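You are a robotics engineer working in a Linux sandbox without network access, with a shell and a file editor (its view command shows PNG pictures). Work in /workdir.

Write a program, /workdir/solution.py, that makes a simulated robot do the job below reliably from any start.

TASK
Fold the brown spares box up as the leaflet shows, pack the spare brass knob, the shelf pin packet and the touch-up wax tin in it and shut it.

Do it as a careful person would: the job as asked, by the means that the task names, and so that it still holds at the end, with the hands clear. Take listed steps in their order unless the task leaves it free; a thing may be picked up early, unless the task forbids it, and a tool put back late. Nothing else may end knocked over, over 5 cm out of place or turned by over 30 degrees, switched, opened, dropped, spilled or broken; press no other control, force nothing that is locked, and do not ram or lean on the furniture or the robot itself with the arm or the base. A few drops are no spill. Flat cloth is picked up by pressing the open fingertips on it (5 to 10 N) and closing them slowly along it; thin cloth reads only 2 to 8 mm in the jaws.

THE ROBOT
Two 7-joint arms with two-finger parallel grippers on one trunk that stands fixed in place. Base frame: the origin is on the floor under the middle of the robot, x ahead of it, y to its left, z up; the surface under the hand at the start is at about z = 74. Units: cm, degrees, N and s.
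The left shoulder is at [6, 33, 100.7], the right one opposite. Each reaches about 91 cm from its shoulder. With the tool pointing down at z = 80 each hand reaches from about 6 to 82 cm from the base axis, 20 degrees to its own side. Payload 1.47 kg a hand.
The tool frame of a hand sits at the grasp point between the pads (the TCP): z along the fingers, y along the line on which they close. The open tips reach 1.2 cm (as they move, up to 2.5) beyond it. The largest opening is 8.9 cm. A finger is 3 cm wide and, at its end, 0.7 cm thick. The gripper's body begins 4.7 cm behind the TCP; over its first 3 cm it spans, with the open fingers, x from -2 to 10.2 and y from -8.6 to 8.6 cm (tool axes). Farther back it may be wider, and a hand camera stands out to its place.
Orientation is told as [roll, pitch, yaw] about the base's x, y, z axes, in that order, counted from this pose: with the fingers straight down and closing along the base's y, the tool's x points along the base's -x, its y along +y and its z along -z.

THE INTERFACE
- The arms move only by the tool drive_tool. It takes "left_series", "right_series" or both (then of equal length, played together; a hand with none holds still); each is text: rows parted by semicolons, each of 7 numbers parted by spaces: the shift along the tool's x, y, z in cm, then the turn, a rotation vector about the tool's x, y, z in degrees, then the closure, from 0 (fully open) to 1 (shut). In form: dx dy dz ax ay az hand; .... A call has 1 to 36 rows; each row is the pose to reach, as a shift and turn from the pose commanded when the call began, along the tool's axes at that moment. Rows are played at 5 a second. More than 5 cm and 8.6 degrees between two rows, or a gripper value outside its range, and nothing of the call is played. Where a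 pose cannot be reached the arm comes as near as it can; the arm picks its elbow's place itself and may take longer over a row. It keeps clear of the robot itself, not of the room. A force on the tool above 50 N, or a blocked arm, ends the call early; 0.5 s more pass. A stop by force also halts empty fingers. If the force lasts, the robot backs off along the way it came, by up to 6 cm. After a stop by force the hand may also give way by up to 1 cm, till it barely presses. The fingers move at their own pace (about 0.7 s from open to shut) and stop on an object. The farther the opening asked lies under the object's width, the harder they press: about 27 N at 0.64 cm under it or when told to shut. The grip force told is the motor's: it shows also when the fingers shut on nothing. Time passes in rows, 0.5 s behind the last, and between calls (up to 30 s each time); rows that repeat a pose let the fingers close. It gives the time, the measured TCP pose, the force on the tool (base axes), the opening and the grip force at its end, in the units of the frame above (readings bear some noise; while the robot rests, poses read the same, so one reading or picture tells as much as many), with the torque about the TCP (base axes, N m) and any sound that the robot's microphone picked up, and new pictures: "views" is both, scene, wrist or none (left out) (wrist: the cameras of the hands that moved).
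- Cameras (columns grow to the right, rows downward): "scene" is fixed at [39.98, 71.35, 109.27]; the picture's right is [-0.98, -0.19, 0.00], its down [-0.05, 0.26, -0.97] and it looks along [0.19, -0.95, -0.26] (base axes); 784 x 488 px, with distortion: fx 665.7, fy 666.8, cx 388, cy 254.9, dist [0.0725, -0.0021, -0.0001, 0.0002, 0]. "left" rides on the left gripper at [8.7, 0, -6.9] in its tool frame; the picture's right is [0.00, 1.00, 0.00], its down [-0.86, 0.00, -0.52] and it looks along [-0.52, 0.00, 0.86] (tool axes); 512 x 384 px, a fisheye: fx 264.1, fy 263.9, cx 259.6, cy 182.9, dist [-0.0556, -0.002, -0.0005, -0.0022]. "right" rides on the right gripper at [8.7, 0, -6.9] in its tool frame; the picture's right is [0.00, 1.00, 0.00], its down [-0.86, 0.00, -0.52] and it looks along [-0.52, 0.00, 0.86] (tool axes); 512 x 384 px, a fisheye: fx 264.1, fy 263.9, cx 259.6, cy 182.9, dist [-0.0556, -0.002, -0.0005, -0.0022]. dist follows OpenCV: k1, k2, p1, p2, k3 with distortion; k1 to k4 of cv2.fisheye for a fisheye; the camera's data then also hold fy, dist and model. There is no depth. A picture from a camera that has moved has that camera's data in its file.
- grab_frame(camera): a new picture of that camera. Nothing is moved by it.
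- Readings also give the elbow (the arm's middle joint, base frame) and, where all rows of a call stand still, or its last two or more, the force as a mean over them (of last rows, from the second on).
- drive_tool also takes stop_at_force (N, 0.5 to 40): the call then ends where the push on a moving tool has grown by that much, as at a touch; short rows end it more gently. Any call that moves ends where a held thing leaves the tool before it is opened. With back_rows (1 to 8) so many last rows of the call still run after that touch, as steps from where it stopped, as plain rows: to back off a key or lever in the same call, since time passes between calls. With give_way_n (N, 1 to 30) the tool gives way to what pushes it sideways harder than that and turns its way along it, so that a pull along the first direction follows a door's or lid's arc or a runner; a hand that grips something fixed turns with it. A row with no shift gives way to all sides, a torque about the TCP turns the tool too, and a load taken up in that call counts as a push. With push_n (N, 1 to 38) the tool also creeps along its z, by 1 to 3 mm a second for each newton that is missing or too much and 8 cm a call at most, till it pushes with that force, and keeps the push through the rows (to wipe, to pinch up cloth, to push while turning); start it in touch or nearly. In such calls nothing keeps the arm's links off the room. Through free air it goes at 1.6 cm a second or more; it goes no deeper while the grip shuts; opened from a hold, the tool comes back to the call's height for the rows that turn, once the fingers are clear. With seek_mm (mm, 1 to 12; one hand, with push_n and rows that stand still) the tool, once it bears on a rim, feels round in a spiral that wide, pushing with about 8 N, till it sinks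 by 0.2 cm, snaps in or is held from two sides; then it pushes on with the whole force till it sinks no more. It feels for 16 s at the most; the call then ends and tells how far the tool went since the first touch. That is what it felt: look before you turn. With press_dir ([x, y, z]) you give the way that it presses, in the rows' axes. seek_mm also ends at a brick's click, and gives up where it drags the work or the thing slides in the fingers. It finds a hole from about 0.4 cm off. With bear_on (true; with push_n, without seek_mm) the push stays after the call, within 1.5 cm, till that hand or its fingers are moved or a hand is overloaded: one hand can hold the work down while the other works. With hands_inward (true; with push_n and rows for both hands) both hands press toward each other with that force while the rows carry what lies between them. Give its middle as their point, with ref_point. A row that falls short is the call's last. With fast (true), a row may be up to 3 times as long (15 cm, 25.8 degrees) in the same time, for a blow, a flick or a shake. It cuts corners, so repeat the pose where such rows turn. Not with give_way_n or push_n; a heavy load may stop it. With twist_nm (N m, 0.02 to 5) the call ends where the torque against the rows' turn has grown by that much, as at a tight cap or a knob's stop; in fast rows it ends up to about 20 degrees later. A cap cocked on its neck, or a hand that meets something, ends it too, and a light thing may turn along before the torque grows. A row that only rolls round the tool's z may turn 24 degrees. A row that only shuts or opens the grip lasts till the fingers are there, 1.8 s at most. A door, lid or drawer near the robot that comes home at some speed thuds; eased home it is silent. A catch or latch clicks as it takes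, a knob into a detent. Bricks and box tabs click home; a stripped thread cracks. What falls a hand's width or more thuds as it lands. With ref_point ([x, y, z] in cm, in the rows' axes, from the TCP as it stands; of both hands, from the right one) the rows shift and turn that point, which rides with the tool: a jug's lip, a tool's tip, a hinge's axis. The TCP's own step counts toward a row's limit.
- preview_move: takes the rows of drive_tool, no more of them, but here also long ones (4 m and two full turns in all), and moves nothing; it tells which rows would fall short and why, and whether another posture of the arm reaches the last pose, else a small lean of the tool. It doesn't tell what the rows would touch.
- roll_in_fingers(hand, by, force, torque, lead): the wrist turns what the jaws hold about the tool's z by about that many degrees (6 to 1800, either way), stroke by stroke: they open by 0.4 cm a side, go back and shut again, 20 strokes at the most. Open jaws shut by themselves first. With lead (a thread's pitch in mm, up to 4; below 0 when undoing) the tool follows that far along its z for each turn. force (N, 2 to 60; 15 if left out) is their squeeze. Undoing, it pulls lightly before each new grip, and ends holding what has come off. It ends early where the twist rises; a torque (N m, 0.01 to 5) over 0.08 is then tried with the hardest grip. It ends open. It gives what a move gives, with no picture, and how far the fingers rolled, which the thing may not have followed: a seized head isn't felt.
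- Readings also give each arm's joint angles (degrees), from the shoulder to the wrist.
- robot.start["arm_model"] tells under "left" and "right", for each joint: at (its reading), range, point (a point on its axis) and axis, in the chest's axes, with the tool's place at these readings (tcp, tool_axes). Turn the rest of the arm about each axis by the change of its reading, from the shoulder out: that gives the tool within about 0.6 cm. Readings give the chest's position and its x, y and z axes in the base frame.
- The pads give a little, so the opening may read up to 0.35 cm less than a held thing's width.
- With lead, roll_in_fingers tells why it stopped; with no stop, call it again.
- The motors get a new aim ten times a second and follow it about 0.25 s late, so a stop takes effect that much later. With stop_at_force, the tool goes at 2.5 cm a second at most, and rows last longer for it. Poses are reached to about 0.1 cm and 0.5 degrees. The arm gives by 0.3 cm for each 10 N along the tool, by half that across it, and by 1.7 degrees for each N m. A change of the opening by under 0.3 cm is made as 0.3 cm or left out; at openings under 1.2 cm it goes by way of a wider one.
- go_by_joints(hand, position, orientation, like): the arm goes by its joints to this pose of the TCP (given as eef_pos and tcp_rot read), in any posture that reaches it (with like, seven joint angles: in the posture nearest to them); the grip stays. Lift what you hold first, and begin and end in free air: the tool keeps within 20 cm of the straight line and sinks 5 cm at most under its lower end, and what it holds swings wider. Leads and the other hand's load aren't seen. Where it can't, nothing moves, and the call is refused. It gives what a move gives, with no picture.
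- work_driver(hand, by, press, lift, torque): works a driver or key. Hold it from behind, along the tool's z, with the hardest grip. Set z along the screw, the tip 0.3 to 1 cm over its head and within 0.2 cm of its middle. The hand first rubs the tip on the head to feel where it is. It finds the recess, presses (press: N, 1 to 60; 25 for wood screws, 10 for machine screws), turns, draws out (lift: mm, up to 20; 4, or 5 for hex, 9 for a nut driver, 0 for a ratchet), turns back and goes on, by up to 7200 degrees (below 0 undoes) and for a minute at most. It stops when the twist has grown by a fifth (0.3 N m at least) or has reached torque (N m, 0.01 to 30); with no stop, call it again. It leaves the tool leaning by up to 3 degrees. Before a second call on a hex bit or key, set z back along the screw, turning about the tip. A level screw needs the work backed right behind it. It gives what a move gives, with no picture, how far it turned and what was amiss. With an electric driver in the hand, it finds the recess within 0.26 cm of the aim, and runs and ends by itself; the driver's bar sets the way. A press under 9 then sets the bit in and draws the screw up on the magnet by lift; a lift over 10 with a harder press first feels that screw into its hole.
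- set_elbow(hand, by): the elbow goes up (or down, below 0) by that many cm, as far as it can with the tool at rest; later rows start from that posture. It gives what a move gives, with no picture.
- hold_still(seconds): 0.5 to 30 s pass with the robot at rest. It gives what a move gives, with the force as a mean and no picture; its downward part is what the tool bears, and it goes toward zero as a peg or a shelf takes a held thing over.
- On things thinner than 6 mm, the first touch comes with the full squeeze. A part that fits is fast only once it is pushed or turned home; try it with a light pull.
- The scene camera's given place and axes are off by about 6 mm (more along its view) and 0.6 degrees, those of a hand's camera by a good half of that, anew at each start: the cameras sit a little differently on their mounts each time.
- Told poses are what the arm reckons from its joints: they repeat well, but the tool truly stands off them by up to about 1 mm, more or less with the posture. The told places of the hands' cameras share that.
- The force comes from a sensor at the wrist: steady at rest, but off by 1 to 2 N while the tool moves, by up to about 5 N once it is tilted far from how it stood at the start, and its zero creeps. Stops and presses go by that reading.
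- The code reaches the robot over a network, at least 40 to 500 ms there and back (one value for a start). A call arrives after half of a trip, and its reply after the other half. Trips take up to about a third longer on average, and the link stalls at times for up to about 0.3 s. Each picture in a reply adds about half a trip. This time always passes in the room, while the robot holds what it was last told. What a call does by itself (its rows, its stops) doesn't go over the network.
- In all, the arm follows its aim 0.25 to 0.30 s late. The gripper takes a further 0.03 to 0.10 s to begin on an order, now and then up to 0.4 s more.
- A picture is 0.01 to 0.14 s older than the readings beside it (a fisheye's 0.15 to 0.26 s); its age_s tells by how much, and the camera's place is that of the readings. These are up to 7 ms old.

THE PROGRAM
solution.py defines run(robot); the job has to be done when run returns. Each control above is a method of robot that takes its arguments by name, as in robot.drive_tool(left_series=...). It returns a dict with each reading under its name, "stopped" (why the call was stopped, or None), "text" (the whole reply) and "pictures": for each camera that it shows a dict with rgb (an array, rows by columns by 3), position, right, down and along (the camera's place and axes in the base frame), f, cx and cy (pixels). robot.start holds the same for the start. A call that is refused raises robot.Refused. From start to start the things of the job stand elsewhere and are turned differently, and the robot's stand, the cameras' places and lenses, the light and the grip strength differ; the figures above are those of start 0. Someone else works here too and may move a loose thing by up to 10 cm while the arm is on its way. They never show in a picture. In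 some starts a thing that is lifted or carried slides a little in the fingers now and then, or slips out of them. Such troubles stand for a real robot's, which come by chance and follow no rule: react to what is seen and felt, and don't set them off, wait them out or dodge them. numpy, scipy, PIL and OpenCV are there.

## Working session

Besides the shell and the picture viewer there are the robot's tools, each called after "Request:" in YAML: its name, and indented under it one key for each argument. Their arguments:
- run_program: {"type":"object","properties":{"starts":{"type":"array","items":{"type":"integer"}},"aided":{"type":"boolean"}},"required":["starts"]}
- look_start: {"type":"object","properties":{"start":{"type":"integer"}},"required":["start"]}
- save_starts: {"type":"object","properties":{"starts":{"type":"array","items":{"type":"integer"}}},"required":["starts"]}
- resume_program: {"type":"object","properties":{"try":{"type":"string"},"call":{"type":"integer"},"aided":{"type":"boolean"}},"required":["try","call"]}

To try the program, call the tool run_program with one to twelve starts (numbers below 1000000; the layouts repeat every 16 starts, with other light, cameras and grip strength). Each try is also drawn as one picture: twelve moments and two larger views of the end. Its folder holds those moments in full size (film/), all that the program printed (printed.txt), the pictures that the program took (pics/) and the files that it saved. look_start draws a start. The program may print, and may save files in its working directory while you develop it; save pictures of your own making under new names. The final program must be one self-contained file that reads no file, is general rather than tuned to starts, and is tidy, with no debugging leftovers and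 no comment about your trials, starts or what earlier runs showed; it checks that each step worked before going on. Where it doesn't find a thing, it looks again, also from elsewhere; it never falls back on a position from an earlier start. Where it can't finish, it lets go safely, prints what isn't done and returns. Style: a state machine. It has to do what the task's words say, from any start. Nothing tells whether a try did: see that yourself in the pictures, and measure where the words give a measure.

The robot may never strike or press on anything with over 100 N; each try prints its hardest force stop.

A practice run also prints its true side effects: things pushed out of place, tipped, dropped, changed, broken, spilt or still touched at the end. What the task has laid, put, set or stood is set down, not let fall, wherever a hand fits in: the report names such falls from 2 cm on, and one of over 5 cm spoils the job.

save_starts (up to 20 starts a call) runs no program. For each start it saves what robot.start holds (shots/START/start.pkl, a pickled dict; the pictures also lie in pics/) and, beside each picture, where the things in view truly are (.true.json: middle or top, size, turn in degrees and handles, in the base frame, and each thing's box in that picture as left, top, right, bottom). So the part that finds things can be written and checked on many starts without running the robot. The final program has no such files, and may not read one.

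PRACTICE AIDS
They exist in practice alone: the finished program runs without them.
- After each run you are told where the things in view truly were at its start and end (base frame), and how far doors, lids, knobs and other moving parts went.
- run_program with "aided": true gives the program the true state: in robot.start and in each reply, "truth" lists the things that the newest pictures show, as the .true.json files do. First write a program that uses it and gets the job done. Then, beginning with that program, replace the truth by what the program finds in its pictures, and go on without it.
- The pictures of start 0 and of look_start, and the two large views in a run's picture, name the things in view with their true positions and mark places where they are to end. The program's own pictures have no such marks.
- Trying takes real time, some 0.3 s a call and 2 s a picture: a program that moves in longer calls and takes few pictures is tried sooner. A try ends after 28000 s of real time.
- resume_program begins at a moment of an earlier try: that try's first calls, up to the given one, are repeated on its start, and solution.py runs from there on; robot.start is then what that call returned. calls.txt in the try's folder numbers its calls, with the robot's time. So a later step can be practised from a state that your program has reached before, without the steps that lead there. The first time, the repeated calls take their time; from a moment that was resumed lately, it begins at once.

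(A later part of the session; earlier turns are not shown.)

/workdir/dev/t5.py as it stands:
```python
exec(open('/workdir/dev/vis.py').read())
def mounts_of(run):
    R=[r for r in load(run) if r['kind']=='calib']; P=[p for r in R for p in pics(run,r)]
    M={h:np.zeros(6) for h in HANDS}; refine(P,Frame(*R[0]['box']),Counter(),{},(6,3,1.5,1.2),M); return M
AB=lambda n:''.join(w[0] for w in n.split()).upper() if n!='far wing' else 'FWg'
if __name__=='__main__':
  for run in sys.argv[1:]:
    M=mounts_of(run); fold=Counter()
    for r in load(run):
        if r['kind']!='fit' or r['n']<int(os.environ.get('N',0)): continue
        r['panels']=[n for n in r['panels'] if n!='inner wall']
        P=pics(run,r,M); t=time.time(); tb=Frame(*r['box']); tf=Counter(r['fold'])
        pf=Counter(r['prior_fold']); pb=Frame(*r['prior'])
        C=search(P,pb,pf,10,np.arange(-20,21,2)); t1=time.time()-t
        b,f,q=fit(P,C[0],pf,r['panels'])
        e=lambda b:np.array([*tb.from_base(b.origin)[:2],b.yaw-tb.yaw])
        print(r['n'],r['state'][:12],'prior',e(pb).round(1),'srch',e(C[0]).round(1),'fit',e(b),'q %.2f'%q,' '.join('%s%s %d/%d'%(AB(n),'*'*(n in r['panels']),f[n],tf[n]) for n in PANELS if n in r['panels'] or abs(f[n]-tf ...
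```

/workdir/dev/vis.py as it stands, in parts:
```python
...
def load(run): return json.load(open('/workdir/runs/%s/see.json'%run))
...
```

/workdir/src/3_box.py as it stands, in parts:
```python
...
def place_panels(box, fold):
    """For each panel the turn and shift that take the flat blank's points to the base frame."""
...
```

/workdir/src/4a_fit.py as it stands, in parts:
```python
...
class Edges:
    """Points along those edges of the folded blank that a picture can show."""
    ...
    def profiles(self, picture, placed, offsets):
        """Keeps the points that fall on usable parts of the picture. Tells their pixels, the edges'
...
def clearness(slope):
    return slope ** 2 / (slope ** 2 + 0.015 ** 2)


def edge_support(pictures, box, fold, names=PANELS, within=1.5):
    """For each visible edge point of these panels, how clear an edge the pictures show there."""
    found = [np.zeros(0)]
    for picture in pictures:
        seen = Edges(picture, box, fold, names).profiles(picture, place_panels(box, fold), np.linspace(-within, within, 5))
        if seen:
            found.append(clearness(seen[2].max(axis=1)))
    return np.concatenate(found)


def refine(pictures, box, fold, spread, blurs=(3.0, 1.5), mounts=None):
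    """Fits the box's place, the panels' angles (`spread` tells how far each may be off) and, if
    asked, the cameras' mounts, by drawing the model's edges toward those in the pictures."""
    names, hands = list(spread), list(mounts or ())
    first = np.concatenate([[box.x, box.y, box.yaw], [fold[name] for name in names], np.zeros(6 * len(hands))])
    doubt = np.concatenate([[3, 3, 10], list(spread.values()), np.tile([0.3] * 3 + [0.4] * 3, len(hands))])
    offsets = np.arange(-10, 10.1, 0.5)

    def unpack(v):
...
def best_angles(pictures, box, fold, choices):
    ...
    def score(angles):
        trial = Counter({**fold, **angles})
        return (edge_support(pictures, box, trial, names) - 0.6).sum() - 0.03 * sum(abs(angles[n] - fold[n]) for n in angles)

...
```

View /workdir/v/a.png

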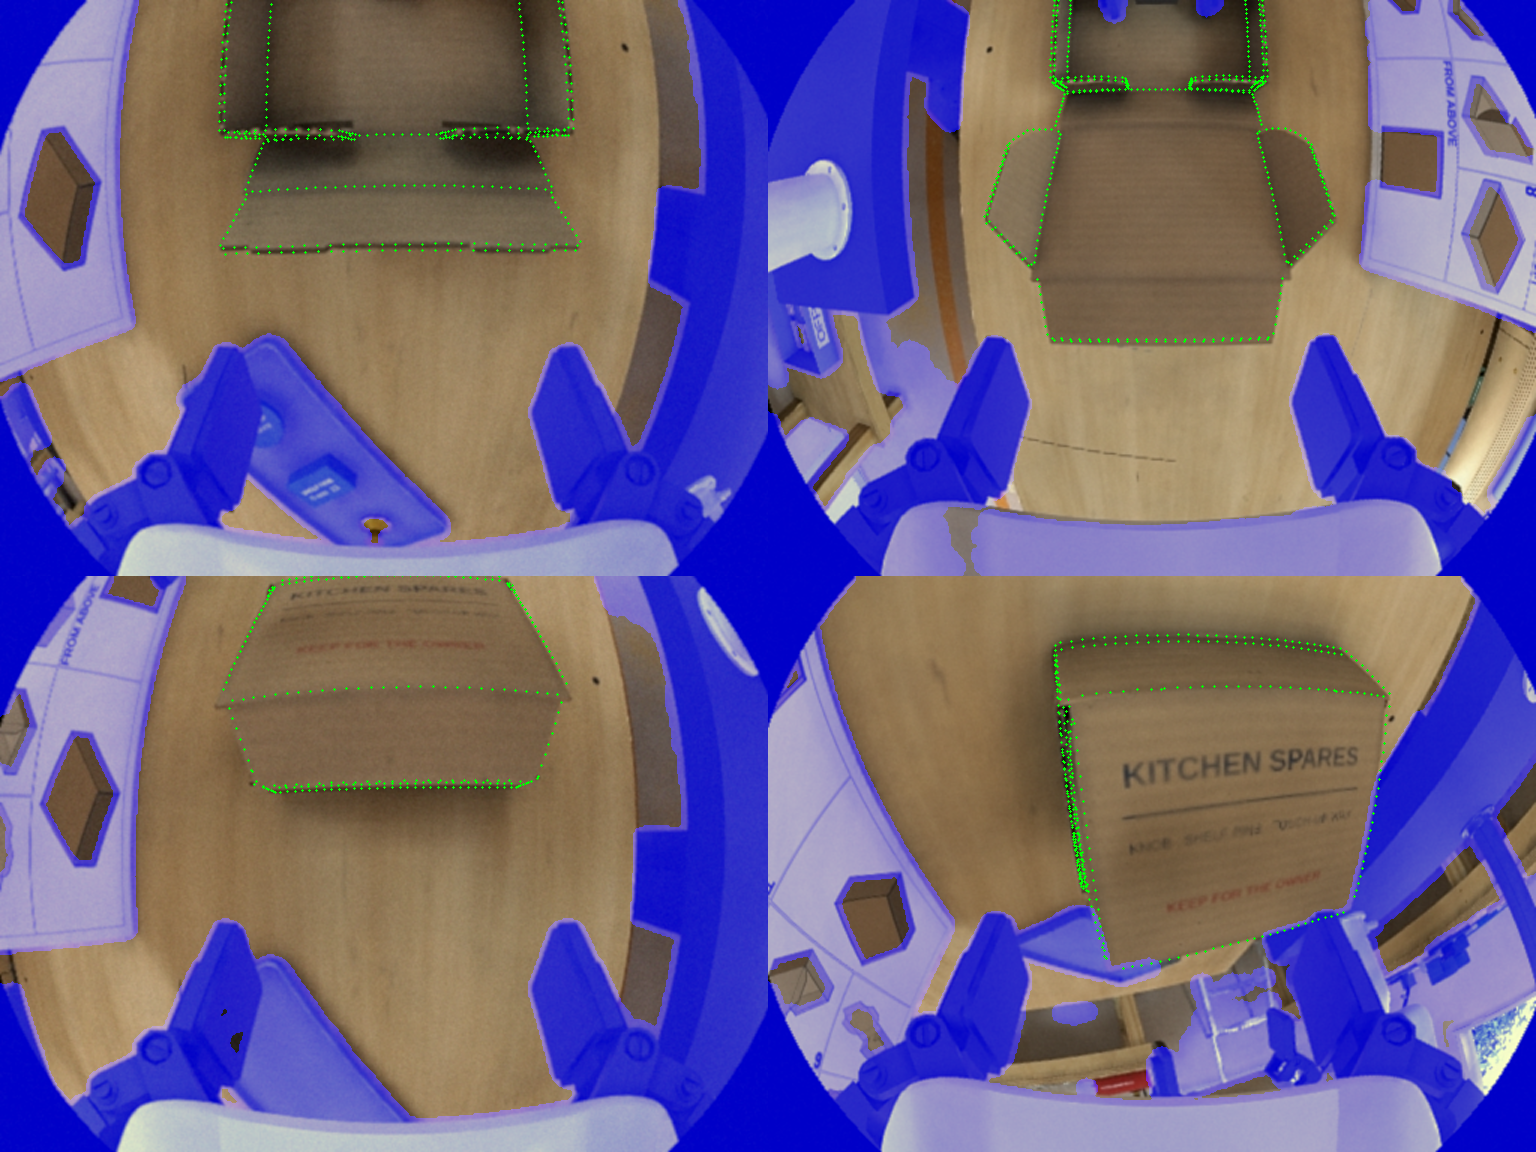

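```bash
cd /workdir && python - <<'E'
s=open('src/4a_fit.py').read()
a=s.index("def edge_support"); b=s.index("def refine")
s=s[:a]+'''def edge_support(pictures, box, fold, names=PANELS):
    """For each stretch of picture that these panels' edges cross, how clear an edge is there."""
    found, placed = [np.zeros(0)], place_panels(box, fold)
    for picture in pictures:
        seen = Edges(picture, box, fold, names, 0.3).profiles(picture, placed, np.linspace(-1.5, 1.5, 5))
        if seen:
            pixels, _, slope = seen
            distinct = np.unique(pixels // 5 @ [1, 1000], return_index=True)[1]
            found.append(clearness(slope[distinct].max(axis=1)))
    return np.concatenate(found)


'''+s[b:]
s=s.replace("names) - 0.6).sum()","names) - 0.55).sum()")
open('src/4a_fit.py','w').write(s)
E
export N=11; python dev/t5.py 043_start1 043_start13 043_start9 > /tmp/o1 & python dev/t5.py 043_start5 043_start14 043_start6 > /tmp/o5; wait; cat /tmp/o1 /tmp/o5 | grep '\*' | sed 's/prior.*fit/fit/'
```

```text
11 start_sides fit [-0.17  0.    0.03] q 0.88 NS* 23/25 FS* 25/18 0.4 2.0s
13 fold_sides fit [-0.04 -0.04  0.04] q 0.90 NS* 81/81 0.5 1.5s
14 fold_sides fit [-0.06  0.01  0.03] q 0.93 FS* 79/80 0.4 1.3s
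16 fold_front_e fit [-0.09  0.01 -0.18] q 0.91 NS* 81/81 NFE* 84/85 0.6 1.8s
17 fold_front_e fit [-0.04 -0.08  0.3 ] q 0.92 FS* 80/81 FFE* 87/85 0.6 1.9s
19 fold_back_ea fit [ 0.01 -0.04  0.24] q 0.91 NS* 82/81 NBE* 88/88 0.7 2.2s
20 fold_back_ea fit [ 0.01 -0.05  0.18] q 0.93 FS* 82/81 FBE* 87/88 0.6 1.9s
22 raise_front fit [-0.03 -0.02 -0.3 ] q 0.90 FW* 47/52 WT* 25/14 0.7 2.2s
28 raise_back fit [-0.07 -0.06 -0.08] q 0.93 IW 89/85 BW* 43/43 L* -1/0 FFE 85/89 0.6 2.2s
29 crease_wings fit [-0.08 -0.01 -0.19] q 0.91 IW 90/85 BW* 43/43 FFE 85/89 FWg* 47/52 0.6 2.2s
30 crease_wings fit [-0.08  0.18 -0.1 ] q 0.91 IW 91/85 BW* 44/43 NW* 51/52 FFE 85/89 0.4 2.1s
31 crease_flap fit [-0.07 -0.06 -0.09] q 0.92 WT 89/93 IW 89/85 BW* 43/44 LF* 48/48 FFE 85/89 0.6 2.3s
41 close_wings fit [-0.05  0.17 -0.07] q 0.92 WT 89/93 IW 90/85 BW* 43/43 FFE 85/89 0.6 1.7s
42 close_wings fit [-0.11  0.01 -0.08] q 0.86 IW 90/85 L* 60/61 LF* 43/48 0.7 2.3s
43 tuck_flap fit [-0.06 -0.12  0.  ] q 0.96 WT 89/93 IW 90/85 L* 90/90 0.3 1.4s
11 start_sides fit [ 0.03 -0.09 -0.  ] q 0.88 NS* 22/22 FS* 25/19 0.4 1.7s
13 fold_sides fit [ 0.02 -0.   -0.24] q 0.91 NS* 81/81 0.5 1.3s
14 fold_sides fit [ 0.05  0.01 -0.21] q 0.92 FS* 81/81 0.4 1.2s
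16 fold_front_e fit [-0.01 -0.06 -0.6 ] q 0.92 NS* 82/82 NFE* 87/86 0.8 2.3s
17 fold_front_e fit [ 0.05 -0.14 -0.09] q 0.94 FS* 81/81 FFE* 87/86 0.6 1.9s
19 fold_back_ea fit [-0.03 -0.05  0.15] q 0.93 NS* 81/82 NBE* 88/89 0.7 2.0s
20 fold_back_ea fit [-0.01 -0.08  0.28] q 0.93 FS* 81/81 FBE* 88/89 0.7 2.1s
22 raise_front fit [0.06 0.2  0.3 ] q 0.87 FW* 51/52 WT* 17/16 0.7 2.4s
28 raise_back fit [0.09 0.02 0.07] q 0.92 WT 89/93 IW 89/85 BW* 43/43 L* 0/0 0.7 2.4s
29 crease_wings fit [ 0.07 -0.02  0.21] q 0.93 WT 89/93 IW 89/85 BW* 43/43 FWg* 48/53 0.7 2.1s
30 crease_wings fit [ 0.11 -0.01  0.3 ] q 0.91 IW 89/85 BW* 44/43 NW* 56/53 0.6 2.0s
31 crease_flap fit [ 0.11 -0.01  0.36] q 0.93 WT 89/93 IW 89/85 BW* 43/44 LF* 49/49 0.6 2.2s
41 close_wings fit [-0.02  0.06 -0.25] q 0.94 IW 89/85 BW* 45/43 FFE 85/89 0.7 1.9s
42 close_wings fit [0.21 1.22 0.2 ] q 0.83 BW 89/75 L* 15/28 LF* 51/49 NW 84/53 FFE 85/89 FBE 93/89 FWg 90/53 0.7 2.3s
11 start_sides fit [ 0.06 -0.02  0.23] q 0.85 NS* 24/26 FS* 15/14 0.4 1.7s
13 fold_sides fit [ 0.04 -0.03  0.1 ] q 0.91 NS* 82/81 0.5 1.5s
14 fold_sides fit [ 0.09 -0.06  0.13] q 0.86 FS* 13/14 0.4 1.1s
16 fold_sides fit [ 0.04 -0.05  0.08] q 0.87 FS* 13/14 0.4 1.2s
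11 start_sides fit [-0.04  0.06 -0.  ] q 0.89 NS* 21/22 FS* 25/19 0.6 1.9s
13 fold_sides fit [-0.02  0.05 -0.04] q 0.91 NS* 82/81 0.5 1.3s
14 fold_sides fit [-0.02 -0.06 -0.26] q 0.93 FS* 80/80 0.4 1.2s
16 fold_front_e fit [-0.02 -0.04 -0.17] q 0.90 NS* 82/82 NFE* 86/85 0.6 2.1s
17 fold_front_e fit [-0.01 -0.06 -0.05] q 0.92 FS* 81/81 FFE* 87/85 0.8 2.0s
19 fold_back_ea fit [-0.02 -0.08 -0.05] q 0.91 NS* 82/82 NBE* 88/88 0.7 2.2s
20 fold_back_ea fit [ 0.01 -0.02 -0.15] q 0.92 FS* 82/81 FBE* 88/89 0.7 2.2s
22 raise_front fit [-0.1   0.    0.11] q 0.80 FW* 55/52 WT* 12/15 0.9 2.2s
28 raise_back fit [-0.04  0.12 -0.26] q 0.91 BW* 43/43 L* 0/0 NFE 85/89 0.7 2.3s
29 crease_wings fit [-0.03  0.12 -0.16] q 0.90 BW* 43/43 NFE 85/89 FWg* 48/53 0.7 2.2s
30 crease_wings fit [-0.02  0.12 -0.16] q 0.89 BW* 44/43 NFE 85/89 NW* 52/53 FWg 49/53 0.4 2.0s
31 crease_flap fit [-0.03  0.14 -0.22] q 0.91 BW* 43/43 LF* 47/49 NFE 85/89 0.5 2.0s
41 close_wings fit [ 0.04  0.03 -0.08] q 0.89 BW* 44/43 0.6 1.8s
42 close_wings fit [-0.04 -0.04 -0.22] q 0.78 L* 61/62 LF* 20/49 0.5 1.9s
43 tuck_flap fit [-0.    0.06 -0.38] q 0.93 L* 91/91 0.3 1.5s
11 start_sides fit [-0.17 -0.1   0.19] q 0.87 NS* 28/29 FS* 34/14 0.4 1.9s
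13 fold_sides fit [-0.09 -0.13  0.22] q 0.92 NS* 82/82 0.6 1.3s
14 fold_sides fit [-0.17 -0.11 -0.15] q 0.94 FS* 81/81 0.4 1.2s
16 fold_front_e fit [-0.16 -0.06 -0.07] q 0.91 NS* 82/82 NFE* 86/86 0.6 1.8s
17 fold_front_e fit [-0.14 -0.12  0.06] q 0.94 FS* 81/81 FFE* 85/85 0.6 1.8s
19 fold_back_ea fit [-0.16 -0.03  0.05] q 0.94 NS* 82/82 NBE* 88/88 0.6 2.0s
20 fold_back_ea fit [-0.15 -0.01  0.02] q 0.93 FS* 82/81 FBE* 87/88 0.7 2.0s
22 raise_front fit [-0.04  0.07 -0.25] q 0.86 FW* 51/52 WT* 16/16 0.7 2.0s
11 start_sides fit [ 0.01 -0.23  0.15] q 0.85 NS* 24/25 FS* 26/19 0.4 1.8s
13 fold_sides fit [ 0.05 -0.01 -0.24] q 0.90 NS* 81/81 0.6 1.4s
14 fold_sides fit [ 0.04 -0.01 -0.24] q 0.92 FS* 79/80 0.4 1.3s
16 fold_front_e fit [ 0.02 -0.02 -0.34] q 0.92 NS* 81/81 NFE* 84/85 0.6 1.9s
17 fold_front_e fit [ 0.04 -0.01 -0.18] q 0.92 FS* 79/80 FFE* 86/86 0.7 2.0s
19 fold_back_ea fit [-0.06 -0.13  0.17] q 0.92 NS* 80/81 NBE* 87/88 0.6 1.9s
20 fold_back_ea fit [-0.07 -0.02  0.07] q 0.92 FS* 81/80 FBE* 89/88 0.6 1.9s
22 raise_front fit [-0.06  0.17  0.09] q 0.83 FW* 52/52 WT* 14/15 0.7 2.1s
28 raise_back fit [0.01 0.02 0.33] q 0.92 IW 90/85 BW* 43/43 L* 0/0 0.6 2.1s
29 crease_wings fit [ 0.03 -0.    0.07] q 0.76 IW 90/85 BW* 44/43 FWg* 109/52 0.6 1.9s
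30 crease_wings fit [0.02 0.04 0.03] q 0.89 IW 90/85 BW* 45/43 NW* 56/52 0.6 2.1s
31 crease_flap fit [ 0.03 -0.04  0.15] q 0.87 IW 89/85 BW* 42/44 LF* 47/48 0.6 2.1s
```

```bash
cd /workdir && for s in 9 14 1; do echo "--- $s"; sed -n '/== start_sides/,/== fold_sides/p' runs/043_start$s/log.txt | cut -c1-170 | grep -v "^   q"; done; echo; sed -n '/== roll_front/,$p' runs/043_start14/log.txt | cut -c1-200 | head -40
```

```text
--- 9
== start_sides call 37 t 52.3 17:38:39
  see  box=(58.0 -6.0 180.0) 
level 0.01 0.18 
steer 0 (3.80 -0.10 0.90) (-3.20 -0.20 -0.50) (14.45 0.07 -0.13) (-14.40 0.10 0.22) 
steer 0 (11.90 -0.20 1.10) (-11.30 0.00 -0.40) (14.55 0.14 -0.20) (-14.28 0.34 0.44) 
steer 0 (18.60 -0.40 -0.20) (-18.40 0.90 -0.10) (14.64 0.08 -0.29) (-14.16 0.34 0.51) 
steer 0 (23.50 -0.70 0.70) (-24.30 0.40 -0.10) (14.68 0.17 -0.19) (-14.11 0.19 0.47) 
steer 4 (25.20 -0.30 0.20) (-25.20 1.20 0.40) (14.66 0.05 0.32) (-14.10 0.12 0.67) 
steer 8 (26.40 -0.30 0.70) (-25.80 0.90 0.70) (14.62 0.06 0.62) (-14.08 0.05 0.92) 
steer 13 (26.10 -0.90 2.40) (-25.70 0.60 1.60) (14.53 0.00 1.14) (-14.02 0.01 1.34) 
steer 18 (25.50 -1.50 4.00) (-23.90 1.70 2.70) (14.36 0.03 1.63) (-13.93 -0.02 1.78) 
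steer 24 (26.70 -1.40 8.80) (-23.20 1.80 6.30) (14.10 0.02 2.25) (-13.67 -0.04 2.34) 
steer 31 (26.50 -2.40 13.70) (-20.90 1.90 8.00) (13.72 0.09 2.83) (-13.43 -0.07 2.86) 
steer 38 (24.00 -3.40 19.90) (-19.60 2.10 10.20) (13.07 0.08 3.55) (-13.16 -0.07 3.24) 
  see FS=14 NS=26 box=(63.6 -5.9 170.6) 
== fold_sides call 59 t 84.1 17:40:54
--- 14
== start_sides call 45 t 77.3 17:41:19
  see  box=(53.0 -6.0 183.0) 
level -0.07 0.26 
steer 0 (4.90 -0.06 1.10) (-4.30 0.12 0.40) (14.57 0.02 -0.21) (-14.44 0.17 0.30) 
steer 0 (12.01 -0.12 1.10) (-11.41 0.19 -0.40) (14.63 0.15 -0.30) (-14.37 0.19 0.49) 
steer 0 (19.14 0.31 1.10) (-18.87 1.08 -0.20) (14.70 0.09 -0.31) (-14.26 0.28 0.59) 
steer 0 (23.61 -0.43 0.20) (-23.58 0.93 -0.20) (14.76 0.07 -0.26) (-14.21 0.29 0.41) 
steer 4 (25.42 -0.32 0.10) (-24.57 1.18 1.30) (14.79 0.05 0.20) (-14.18 0.07 0.82) 
steer 8 (26.13 -0.16 0.70) (-25.44 1.83 1.30) (14.70 -0.05 0.60) (-14.14 0.01 1.02) 
steer 13 (26.26 -1.47 1.80) (-25.70 0.64 1.90) (14.63 -0.01 1.05) (-14.07 -0.00 1.37) 
steer 18 (26.93 -2.10 4.30) (-24.67 1.28 3.60) (14.49 0.05 1.55) (-13.96 -0.02 1.82) 
steer 24 (26.39 -2.78 9.20) (-21.86 1.34 5.40) (14.18 0.04 2.25) (-13.77 -0.03 2.35) 
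steer 31 (26.76 -3.30 13.50) (-20.94 1.79 8.80) (13.84 0.11 2.75) (-13.46 -0.08 2.95) 
steer 38 (10.58 1.35 3.70) (-14.87 0.87 8.80) (13.03 0.08 3.27) (-13.15 -0.10 3.33) 
  see FS=14 NS=30 box=(56.7 -6.3 175.5) 
== fold_sides call 67 t 113.4 17:44:13
--- 1
== start_sides call 39 t 50.6 17:38:59
  see  box=(47.5 -18.0 181.3) 
level 0.20 0.20 
steer 0 (5.11 0.18 -0.50) (-4.80 0.01 -0.30) (14.56 -0.01 0.25) (-14.31 0.05 0.25) 
steer 0 (11.69 -0.37 3.40) (-12.80 -0.01 -0.70) (14.58 0.12 0.22) (-14.29 0.26 0.48) 
steer 0 (18.96 -1.84 6.40) (-19.10 0.34 -0.50) (14.66 0.15 0.22) (-14.17 0.25 0.45) 
steer 0 (22.10 -0.21 5.10) (-24.09 0.55 0.30) (14.70 0.15 0.23) (-14.15 0.21 0.45) 
steer 4 (25.02 0.53 0.10) (-24.78 1.07 0.40) (14.82 -0.11 0.24) (-14.01 0.09 0.57) 
steer 8 (25.79 -0.69 1.20) (-24.80 0.47 0.70) (14.81 -0.01 0.84) (-13.89 -0.04 0.92) 
steer 13 (25.88 -1.10 2.80) (-25.31 -0.12 2.00) (14.69 0.08 1.33) (-13.81 -0.08 1.42) 
steer 18 (25.59 -0.69 4.10) (-24.91 -0.23 2.80) (14.56 0.07 1.79) (-13.74 -0.08 1.68) 
steer 24 (24.85 -2.37 9.20) (-22.11 -0.29 5.00) (14.19 0.07 2.57) (-13.52 -0.08 2.27) 
steer 31 (25.92 -3.90 13.20) (-21.81 -0.40 9.50) (13.95 0.06 2.98) (-13.14 -0.08 2.93) 
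steer 38 (23.38 -5.44 19.00) (-20.52 -0.73 11.00) (13.28 0.08 3.71) (-12.91 -0.07 3.23) 
  see FS=18 NS=26 box=(48.0 -18.0 180.4) 
== fold_sides call 61 t 77.5 17:41:03

== roll_front call 177 t 352.3 18:01:15
  see FBE=89 FFE=86 FS=81 FW=52 NBE=89 NFE=87 NS=82 WT=17 box=(56.0 -6.4 176.3) 
ears (-0.53 0.37 3.60) (-0.02 6.82 4.94) 
ears (-0.92 0.24 7.20) (-0.18 6.94 3.96) FBE=90 FFE=89 FS=92 FW=52 NBE=91 NFE=89 NS=92 WT=17 box=(56.0 -6.4 176.2)
  see FBE=94 FFE=89 FS=92 FW=52 NBE=94 NFE=89 NS=92 WT=17 box=(56.0 -6.4 176.3) 
roll (0.52 -0.27 4.70) FBE=99 FFE=90 FS=92 FW=90 IW=23 NBE=99 NFE=90 NS=92 WT=70 box=(55.9 -6.7 176.4)
roll 167 (-0.41 4.78 3.80) (0.00 -4.99 1.57) 2.89 8.00 
roll 174 (1.20 1.58 4.90) (-0.01 -5.64 1.62) 2.52 12.70 
roll 180 (-0.10 1.50 4.80) (-0.01 -6.08 1.70) 2.08 10.70 
roll 186 (-0.71 1.66 2.50) (-0.04 -6.54 1.73) 1.36 4.90 
rolled FBE=94 FFE=90 FS=91 FW=90 IW=109 NBE=93 NFE=90 NS=90 WT=69 box=(56.0 -6.2 175.9)
   q left [-20  19   1  84 -13  36 -15] [ 36  43  30 114  29  62  41]
   q right [-22   8  10 117  18  29 -16] [  0  27  26 120  24  57  97]
== lock_front call 203 t 399.5 18:04:01
  see FBE=89 FFE=90 FS=88 FW=90 IW=108 NBE=89 NFE=90 NS=88 WT=70 box=(56.6 -7.4 164.5) 
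lock 8 (3.86 -1.21 8.60) (-0.11 -6.59 5.25) 0 
lock 18 (7.00 -2.42 17.30) (-0.20 -6.57 5.24) 0 
lock 28 (8.91 -2.20 27.60) (-0.40 -6.50 5.23) 0 
lock 36 (13.27 -3.69 35.20) (-0.42 -6.49 5.22) 0 
FAILED the tabs did not click home
   q left [ 14  27   3  80 -10  54   4] [33 40  8 92 -2 68 37]
   q right [-15   0   9 116  18  41  72] [ -2  16  19 129  25  54  96]
== lock_front call 221 t 0 18:06:05
  see FBE=89 FFE=90 FS=88 FW=90 IW=107 NBE=89 NFE=90 NS=88 WT=70 box=(56.9 -7.6 164.3) 
lock 8 (1.73 -0.97 6.80) (-0.11 -6.69 5.27) 0 
lock 18 (5.80 -2.52 16.90) (-0.20 -6.64 5.22) 0 
lock 28 (10.45 -3.19 27.50) (-0.32 -6.58 5.22) 0 
lock 36 (11.00 -3.66 34.80) (-0.48 -6.54 5.21) 0 
FAILED the tabs did not click home
```

```bash
cd /workdir && for s in 13 1 5; do echo "--- $s"; sed -n '/== close_wings/,$p' runs/043_start$s/log.txt | cut -c1-220 | grep -v "^   q" | sed 's/FBE=[0-9]* FFE=[0-9]* FS=[0-9]* FW=[0-9]* //; s/NBE=[0-9]* NFE=[0-9]* NS=[0-9]* //'; done; grep -n "^==" runs/043_start1/log.txt
```

```text
--- 13
== close_wings call 316 t 569.5 18:14:41
  see BW=44 FBE=89 FFE=90 FS=90 FWg=53 FW=89 IW=85 LF=49 NW=53 WT=94 box=(46.8 -5.6 188.1) 
over (-0.04 -0.30 -0.50) (0.55 0.33 1.10) BW=90 FBE=90 FFE=90 FS=90 FWg=53 FW=90 IW=85 L=43 LF=49 NW=53 WT=94 box=(46.7 -5.5 188.1)
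beside (0.00 0.00 0.00) (-0.04 0.41 0.70) BW=90 FBE=90 FFE=90 FS=90 FWg=53 FW=89 IW=85 L=42 LF=49 NW=53 WT=94 box=(46.7 -5.4 188.5)
   >> 330 drive_tool ['stopped in row 8 (right hand): the held thing left the tool; the commanded pose is now the measured one']
tucked (4.40 -1.03 0.50) (-4.05 1.38 1.60) BW=90 FBE=90 FFE=90 FS=92 FWg=88 FW=89 IW=85 L=41 LF=49 NW=96 WT=94 box=(46.7 -5.2 189.2)
down (1.92 -0.68 0.60) (-2.26 8.30 31.90) BW=91 FBE=97 FFE=90 FS=89 FWg=79 FW=89 IW=89 L=42 LF=49 NW=93 WT=90 box=(46.6 -3.3 190.5)
  see BW=75 FBE=89 FFE=90 FS=89 FWg=53 FW=89 IW=90 L=28 LF=49 NW=54 WT=90 box=(46.3 -2.0 192.8) 
FAILED the lid stands at 28 degrees
--- 1
== close_wings call 312 t 528.7 18:13:11
  see BW=43 FBE=89 FFE=90 FS=90 FWg=53 FW=89 IW=85 LF=49 NW=53 WT=94 box=(47.5 -17.3 180.5) 
over (-0.30 -0.10 0.00) (0.91 1.49 0.50) BW=90 FBE=90 FFE=90 FS=90 FWg=53 FW=89 IW=85 L=42 LF=49 NW=53 WT=94 box=(47.6 -17.2 181.1)
beside (0.00 0.00 0.00) (0.51 1.10 0.90) BW=90 FBE=90 FFE=90 FS=90 FWg=53 FW=89 IW=85 L=41 LF=49 NW=53 WT=94 box=(47.6 -17.1 181.8)
tucked (4.29 -1.44 0.60) (-3.60 0.53 1.20) BW=90 FBE=90 FFE=90 FS=90 FWg=86 FW=89 IW=85 L=40 LF=49 NW=95 WT=94 box=(47.5 -16.7 182.3)
down (4.19 -0.84 0.50) (-3.00 0.53 1.90) BW=90 FBE=90 FFE=90 FS=90 FWg=88 FW=89 IW=85 L=62 LF=49 NW=96 WT=94 box=(47.5 -16.7 182.5)
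  see BW=90 FBE=90 FFE=90 FS=90 FWg=88 FW=89 IW=85 L=62 LF=49 NW=88 WT=94 box=(47.8 -16.6 181.7) 
== tuck_flap call 334 t 0 18:16:31
folded (0.43 -2.51 2.50) (0.29 2.99 -0.30) BW=90 FBE=90 FFE=90 FS=90 FWg=88 FW=89 IW=85 L=65 LF=104 NW=88 WT=94 box=(47.8 -16.7 181.9)
in (-0.59 -3.18 1.80) (0.50 3.39 -0.20) BW=90 FBE=90 FFE=90 FS=90 FWg=88 FW=89 IW=85 L=76 LF=106 NW=88 WT=94 box=(47.8 -16.7 181.7)
pressed (4.29 -3.83 15.00) (-0.18 0.81 -0.20) (0.03 -5.72 5.06) BW=90 FBE=90 FFE=90 FS=90 FWg=88 FW=90 IW=85 L=90 LF=90 NW=88 WT=94 box=(47.8 -16.5 181.7)
  see BW=90 FBE=90 FFE=90 FS=90 FWg=88 FW=89 IW=85 L=90 LF=90 NW=88 WT=94 box=(47.8 -16.5 181.9) 
--- 5
== close_wings call 316 t 568.2 18:16:37
  see BW=44 FBE=89 FFE=90 FS=89 FWg=53 FW=89 IW=88 LF=50 NW=53 WT=91 box=(50.9 -5.7 184.7) 
over (-0.32 -1.48 -0.10) (-0.75 1.87 0.30) BW=90 FBE=90 FFE=90 FS=89 FWg=53 FW=89 IW=88 L=44 LF=49 NW=53 WT=91 box=(50.9 -5.6 185.0)
beside (0.00 0.00 0.00) (-0.09 0.11 0.80) BW=90 FBE=90 FFE=90 FS=89 FWg=53 FW=89 IW=88 L=43 LF=49 NW=53 WT=91 box=(50.9 -5.5 185.5)
   >> 330 drive_tool ['stopped in row 8 (right hand): the held thing left the tool; the commanded pose is now the measured one']
tucked (3.35 -0.78 -0.20) (-4.30 0.15 1.10) BW=90 FBE=90 FFE=90 FS=92 FWg=90 FW=89 IW=88 L=41 LF=49 NW=95 WT=91 box=(50.8 -5.1 186.1)
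down (2.90 -0.14 -0.10) (-3.31 0.07 1.80) BW=90 FBE=90 FFE=90 FS=92 FWg=99 FW=89 IW=88 L=62 LF=49 NW=91 WT=91 box=(51.0 -5.0 184.9)
  see BW=90 FBE=90 FFE=90 FS=91 FWg=89 FW=89 IW=88 L=62 LF=49 NW=90 WT=91 box=(51.1 -4.9 184.9) 
== tuck_flap call 339 t 0 18:19:35
folded (0.89 -3.69 3.10) (0.13 2.70 0.00) BW=90 FBE=90 FFE=90 FS=91 FWg=89 FW=89 IW=88 L=66 LF=102 NW=89 WT=91 box=(51.2 -4.9 185.0)
in (-0.73 -2.65 2.60) (0.15 2.90 0.10) BW=90 FBE=90 FFE=90 FS=90 FWg=88 FW=89 IW=88 L=76 LF=105 NW=88 WT=91 box=(51.1 -4.9 184.9)
pressed (3.69 -3.83 15.40) (-0.07 0.31 0.30) (-0.03 -5.71 5.06) BW=89 FBE=90 FFE=90 FS=90 FWg=88 FW=90 IW=88 L=91 LF=89 NW=88 WT=91 box=(51.1 -4.7 184.9)
  see BW=89 FBE=90 FFE=90 FS=90 FWg=88 FW=89 IW=88 L=91 LF=88 NW=88 WT=91 box=(51.1 -4.7 184.9) 
1:== survey call 0 t <function Spy.__getattr__.<locals>.g at 0x7f31f34e9620> 17:33:26
4:== slide_blank call 6 t 0 17:33:46
14:== calibrate call 25 t 0 17:37:32
17:== start_sides call 39 t 50.6 17:38:59
34:== fold_sides call 61 t 77.5 17:41:03
42:== fold_front_ears call 89 t 0 17:44:23
50:== fold_back_ears call 111 t 167.1 17:47:53
58:== raise_front call 140 t 221.6 17:52:01
68:== roll_front call 171 t 273.8 17:55:50
82:== lock_front call 198 t 312.3 17:58:19
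91:== raise_back call 212 t 333.0 17:59:20
101:== crease_wings call 241 t 0 18:02:19
108:== crease_flap call 257 t 0 18:06:09
114:== pack call 269 t 451.1 18:08:42
123:== close_wings call 312 t 528.7 18:13:11
132:== tuck_flap call 334 t 0 18:16:31
```

```bash
cd /workdir && for s in 1 5 6 13; do echo "--- $s"; sed -n '/^roll 180/,/== raise_back/p' runs/043_start$s/log.txt | cut -c1-200 | grep -v "^   q"; done; for s in 6 13; do sed -n '/== pack/,/== close_w/p' runs/043_start$s/log.txt | cut -c1-200; done; tail -30 runs/043_start14/printed.txt | cut -c1-300; grep -n "" runs/043_start14/calls.txt | sed -n '200,212p' | cut -c1-150
```

```text
--- 1
roll 180 (-0.38 3.40 2.60) (0.07 -5.84 1.76) 2.01 5.90 
   >> 194 drive_tool ['stopped in row 3 (left hand): the held thing left the tool; the commanded pose is now the measured one']
roll 186 (0.61 1.90 -0.60) (0.04 -6.59 1.51) 1.32 4.10 
rolled FBE=95 FFE=90 FS=92 FW=90 IW=105 NBE=94 NFE=90 NS=92 WT=75 box=(47.5 -17.8 179.6)
== lock_front call 198 t 312.3 17:58:19
  see FBE=89 FFE=90 FS=92 FW=90 IW=103 NBE=88 NFE=90 NS=92 WT=76 box=(47.5 -17.7 179.6) 
   >> 205 drive_tool ['heard: click, click']
lock 8 (1.91 -1.19 8.10) (-0.09 -6.56 5.17) 2 
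lock 18 (6.13 -4.96 17.70) (-0.10 -6.49 5.07) 2 
lock 28 (6.54 -6.56 28.70) (-0.26 -6.32 5.02) 2 
  see FBE=89 FFE=90 FS=90 FW=89 IW=85 NBE=88 NFE=90 NS=90 WT=94 box=(47.5 -17.6 180.4) 
== raise_back call 212 t 333.0 17:59:20
--- 5
roll 180 (-0.77 3.16 4.00) (-0.08 -5.85 1.78) 2.00 8.00 
   >> 198 drive_tool ['stopped in row 3 (left hand): the held thing left the tool; the commanded pose is now the measured one']
roll 186 (-0.85 2.17 -0.50) (0.01 -6.58 1.58) 1.28 4.20 
rolled FBE=96 FFE=90 FS=92 FW=90 IW=106 NBE=95 NFE=90 NS=92 WT=75 box=(51.0 -5.9 184.3)
== lock_front call 202 t 342.0 18:00:24
  see FBE=90 FFE=90 FS=92 FW=90 IW=103 NBE=89 NFE=90 NS=92 WT=76 box=(50.9 -5.9 184.3) 
   >> 209 drive_tool ['heard: click, click']
lock 8 (2.89 -1.52 7.80) (-0.04 -6.58 5.17) 2 
lock 18 (6.50 -4.30 18.10) (-0.10 -6.48 5.12) 2 
lock 28 (6.82 -3.92 27.70) (-0.28 -6.34 5.04) 2 
  see FBE=89 FFE=90 FS=89 FW=89 IW=88 NBE=89 NFE=90 NS=91 WT=91 box=(50.9 -5.7 184.5) 
== raise_back call 216 t 364.3 18:01:26
--- 6
roll 180 (-0.12 2.70 3.50) (-0.05 -5.81 1.69) 2.12 10.20 
roll 186 (0.45 1.79 2.80) (-0.10 -6.52 1.68) 1.28 2.60 
rolled FBE=95 FFE=90 FS=92 FW=90 IW=103 NBE=96 NFE=90 NS=92 WT=77 box=(52.8 -8.9 181.7)
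== lock_front call 199 t 313.6 17:58:07
   >> 200 drive_tool ['stopped in row 3 (right hand): the held thing left the tool; the commanded pose is now the measured one']
  see FBE=89 FFE=90 FS=92 FW=90 IW=101 NBE=89 NFE=90 NS=92 WT=78 box=(52.8 -8.8 181.5) 
   >> 207 drive_tool ['heard: click, click']
lock 8 (2.77 -1.27 7.70) (-0.01 -6.52 5.13) 2 
lock 18 (5.92 -3.06 16.80) (-0.06 -6.42 5.05) 2 
lock 28 (6.87 -4.88 26.50) (-0.18 -6.31 4.99) 2 
  see FBE=89 FFE=90 FS=91 FW=89 IW=85 NBE=89 NFE=90 NS=91 WT=94 box=(52.7 -8.7 181.7) 
== raise_back call 214 t 334.2 17:59:01
--- 13
roll 180 (1.64 0.18 1.60) (0.03 -6.32 1.41) 1.85 0.00 
roll 186 (2.48 1.88 1.40) (0.11 -6.51 1.57) 1.32 5.80 
rolled FBE=96 FFE=90 FS=92 FW=90 IW=104 NBE=96 NFE=90 NS=92 WT=76 box=(46.7 -5.8 188.1)
== lock_front call 202 t 345.5 18:00:02
  see FBE=89 FFE=90 FS=92 FW=90 IW=102 NBE=89 NFE=90 NS=92 WT=77 box=(46.7 -5.8 187.7) 
   >> 209 drive_tool ['heard: click, click']
lock 8 (2.89 -0.29 7.00) (-0.04 -6.65 5.15) 2 
lock 18 (6.88 -1.33 17.90) (-0.08 -6.52 5.06) 2 
lock 28 (11.38 -4.66 29.30) (-0.07 -6.48 5.00) 2 
  see FBE=89 FFE=90 FS=90 FW=89 IW=85 NBE=89 NFE=90 NS=91 WT=94 box=(46.7 -5.7 187.7) 
== raise_back call 216 t 367.3 18:01:02
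== pack call 271 t 453.0 18:07:36
grip spare brass knob 3.08 24.00 (0.11 0.50 -0.30) 
set (0.14 -2.86 0.38) (-0.51 -0.19 0.60) 3.08 
grip shelf pin packet 3.00 3.20 (-0.29 0.41 4.70) 
   >> 293 drive_tool ['stopped in row 3 (left hand): the held thing left the tool; the commanded pose is now the measured one']
FAILED the shelf pin packet is not in the fingers
   q left [-11   9   4  89 -22  39 -74] [ 20  43  27 115  -2  60  25]
   q right [ -64    5   48   93   15   75 -111] [ -60   12   51  108   21   88 -108]
== pack call 301 t 0 18:10:32
grip shelf pin packet 3.04 3.10 (-0.68 0.72 3.70) 
   >> 309 drive_tool ['stopped in row 3 (left hand): the held thing left the tool; the commanded pose is now the measured one']
FAILED the shelf pin packet is not in the fingers
== pack call 273 t 490.7 18:10:41
grip spare brass knob 3.08 25.80 (-0.10 0.01 -0.30) 
set (0.27 -2.86 0.41) (-0.10 0.01 1.40) 3.08 
grip shelf pin packet 3.35 26.70 (-0.27 0.24 -0.20) 
   >> 298 drive_tool ["stopped in row 12 (left hand): the force on the tool changed by as much as was asked; the commanded pose now lies on the row's line, as far along as the tool got"]
set (3.80 1.20 0.46) (0.28 -0.14 0.50) 3.35 
grip touch-up wax tin 4.45 23.70 (-3.86 2.75 8.90) 
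   >> 312 drive_tool ["stopped in row 8 (left hand): the force on the tool changed by as much as was asked; the commanded pose now lies on the row's line, as far along as the tool got"]
set (-3.93 0.46 1.18) (0.11 0.09 1.10) 4.45 
   q left [-136  -47  103   93  -55   23 -113] [-84  70 153 157  40  63  41]
   q right [-92  43  98 109 -17  79 -86] [-92  43  98 109 -17  79 -86]
== close_wings call 316 t 569.5 18:14:41
FAILED lock_front call 214 the tabs did not click home
FAILED lock_front call 232 the tabs did not click home
200:200 395.7 s drive_tool
201:201 396.2 s grab_frame
202:202 397.7 s drive_tool
203:203 399.5 s drive_tool
204:204 401.0 s drive_tool
205:205 402.7 s drive_tool
206:206 404.2 s drive_tool
207:207 404.7 s grab_frame
208:208 405.3 s grab_frame
209:209 406.9 s drive_tool
210:210 409.5 s drive_tool
211:211 412.0 s drive_tool
212:212 414.6 s drive_tool
```

```bash
cd /workdir && python - <<'E'
exec(open('/workdir/dev/vis.py').read())
for run in sorted(glob.glob('runs/04[0-3]*')+glob.glob('runs/039*')):
    run=run[5:]
    try: R=load(run)
    except: continue
    last={}
    for r in R:
        for n,t in r['things'].items():
            c=np.array(t['centre'])
            if n in last and np.linalg.norm(c-last[n])>.5 and not (r['kind']=='spare' and r['name']==n and np.linalg.norm(c[:2]-r['box'][:2])<8): print(run,r['n'],r['state'],r.get('name'),n,last[n],c,t['yaw'],'hand',np.array(r['poses']['left'][0]))
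            last[n]=c
R=[r for r in load('043_start6') if r['kind']=='spare']
for r in R: print(r['n'],r['name'],np.array(r['poses']['left'][0]),[(t['centre'],t['yaw']) for k,t in r['things'].items() if 'leaf' not in k])
E
ls runs/043_start6; cat runs/043_start6/*.txt | grep -i -n "moved\|side eff\|someone" | head
```

```text
043_start1 42 close_wings None spare brass knob [ 47.6 -14.8  75.7] [ 47.8 -14.1  75.7] -178.0 hand [47.42 -1.75 90.17]
043_start1 42 close_wings None shelf pin packet [ 44.  -18.8  75.2] [ 44.3 -18.3  75.2] 2.0 hand [47.42 -1.75 90.17]
043_start1 42 close_wings None touch-up wax tin [ 51.7 -18.2  75.2] [ 52.  -17.4  75.2] -32.0 hand [47.42 -1.75 90.17]
043_start1 42 close_wings None spares dish [54.  15.4 74.7] [53.5 15.5 74.7] -147.0 hand [47.42 -1.75 90.17]
043_start13 41 close_wings None spares dish [46.2 23.8 74.7] [45.  24.1 74.7] -95.0 hand [47.26  5.87 87.85]
043_start13 42 close_wings None spare brass knob [46.3 -3.  75.7] [45.6  0.3 75.7] -168.0 hand [44.62  9.87 90.07]
043_start13 42 close_wings None shelf pin packet [43.3 -7.5 75.2] [43.1 -4.5 75.2] 13.0 hand [44.62  9.87 90.07]
043_start13 42 close_wings None touch-up wax tin [50.9 -5.7 75.2] [50.5 -2.1 75.2] 24.0 hand [44.62  9.87 90.07]
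043_start5 42 close_wings None spare brass knob [50.6 -2.9 75.7] [50.8 -2.1 75.7] -170.0 hand [49.62  9.86 90.11]
043_start5 42 close_wings None shelf pin packet [47.4 -7.2 75.2] [47.6 -6.5 75.2] -175.0 hand [49.62  9.86 90.11]
043_start5 42 close_wings None touch-up wax tin [55.  -6.  75.2] [55.2 -5.2 75.2] -40.0 hand [49.62  9.86 90.11]
043_start6 36 pack shelf pin packet shelf pin packet [58.9 27.4 75.3] [60.5 30.  75.3] 0.0 hand [58.92 27.48 80.51]
043_start6 37 pack shelf pin packet shelf pin packet [60.5 30.  75.3] [60.5 30.6 75.3] 0.0 hand [60.56 30.48 87.02]
32 spare brass knob [58.09 19.79 87.03] [([58.0, 19.7, 75.8], -7.0), ([58.9, 27.4, 75.3], -1.0), ([59.9, 35.2, 75.3], -7.0), ([58.9, 27.4, 74.7], -7.0)]
33 spare brass knob [57.99 19.59 80.58] [([58.0, 19.7, 75.8], -7.0), ([58.9, 27.4, 75.3], -1.0), ([59.9, 35.2, 75.3], -7.0), ([58.9, 27.4, 74.7], -7.0)]
34 spare brass knob [52.68 -5.82 87.3 ] [([52.7, -5.9, 75.7], 1.0), ([58.9, 27.4, 75.3], -1.0), ([59.9, 35.2, 75.3], -7.0), ([58.9, 27.4, 74.7], -7.0)]
35 shelf pin packet [58.99 27.36 86.99] [([52.7, -5.9, 75.7], 1.0), ([58.9, 27.4, 75.3], -1.0), ([59.9, 35.2, 75.3], -7.0), ([58.9, 27.4, 74.7], -7.0)]
36 shelf pin packet [58.92 27.48 80.51] [([52.7, -5.9, 75.7], 1.0), ([60.5, 30.0, 75.3], 0.0), ([59.9, 35.2, 75.3], -7.0), ([58.9, 27.4, 74.7], -7.0)]
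37 shelf pin packet [60.56 30.48 87.02] [([52.7, -5.9, 75.7], 1.0), ([60.5, 30.6, 75.3], 0.0), ([60.0, 35.0, 75.3], -9.0), ([58.9, 27.5, 74.7], -7.0)]
38 shelf pin packet [60.51 30.63 80.45] [([52.7, -5.9, 75.7], 1.0), ([60.5, 30.6, 75.3], 0.0), ([60.0, 35.0, 75.3], -9.0), ([58.9, 27.5, 74.7], -7.0)]
calls.txt
film
film.png
log.txt
pics
printed.txt
see.json
see001.npz
see002.npz
see003.npz
see004.npz
see005.npz
see006.npz
see007.npz
see008.npz
see009.npz
see010.npz
see011.npz
see012.npz
see013.npz
see014.npz
see015.npz
see016.npz
see017.npz
see018.npz
see019.npz
see020.npz
see021.npz
see022.npz
see023.npz
see024.npz
see025.npz
see026.npz
see027.npz
see028.npz
see029.npz
see030.npz
see031.npz
see032.npz
see033.npz
see034.npz
see035.npz
see036.npz
see037.npz
see038.npz
solution.py
```

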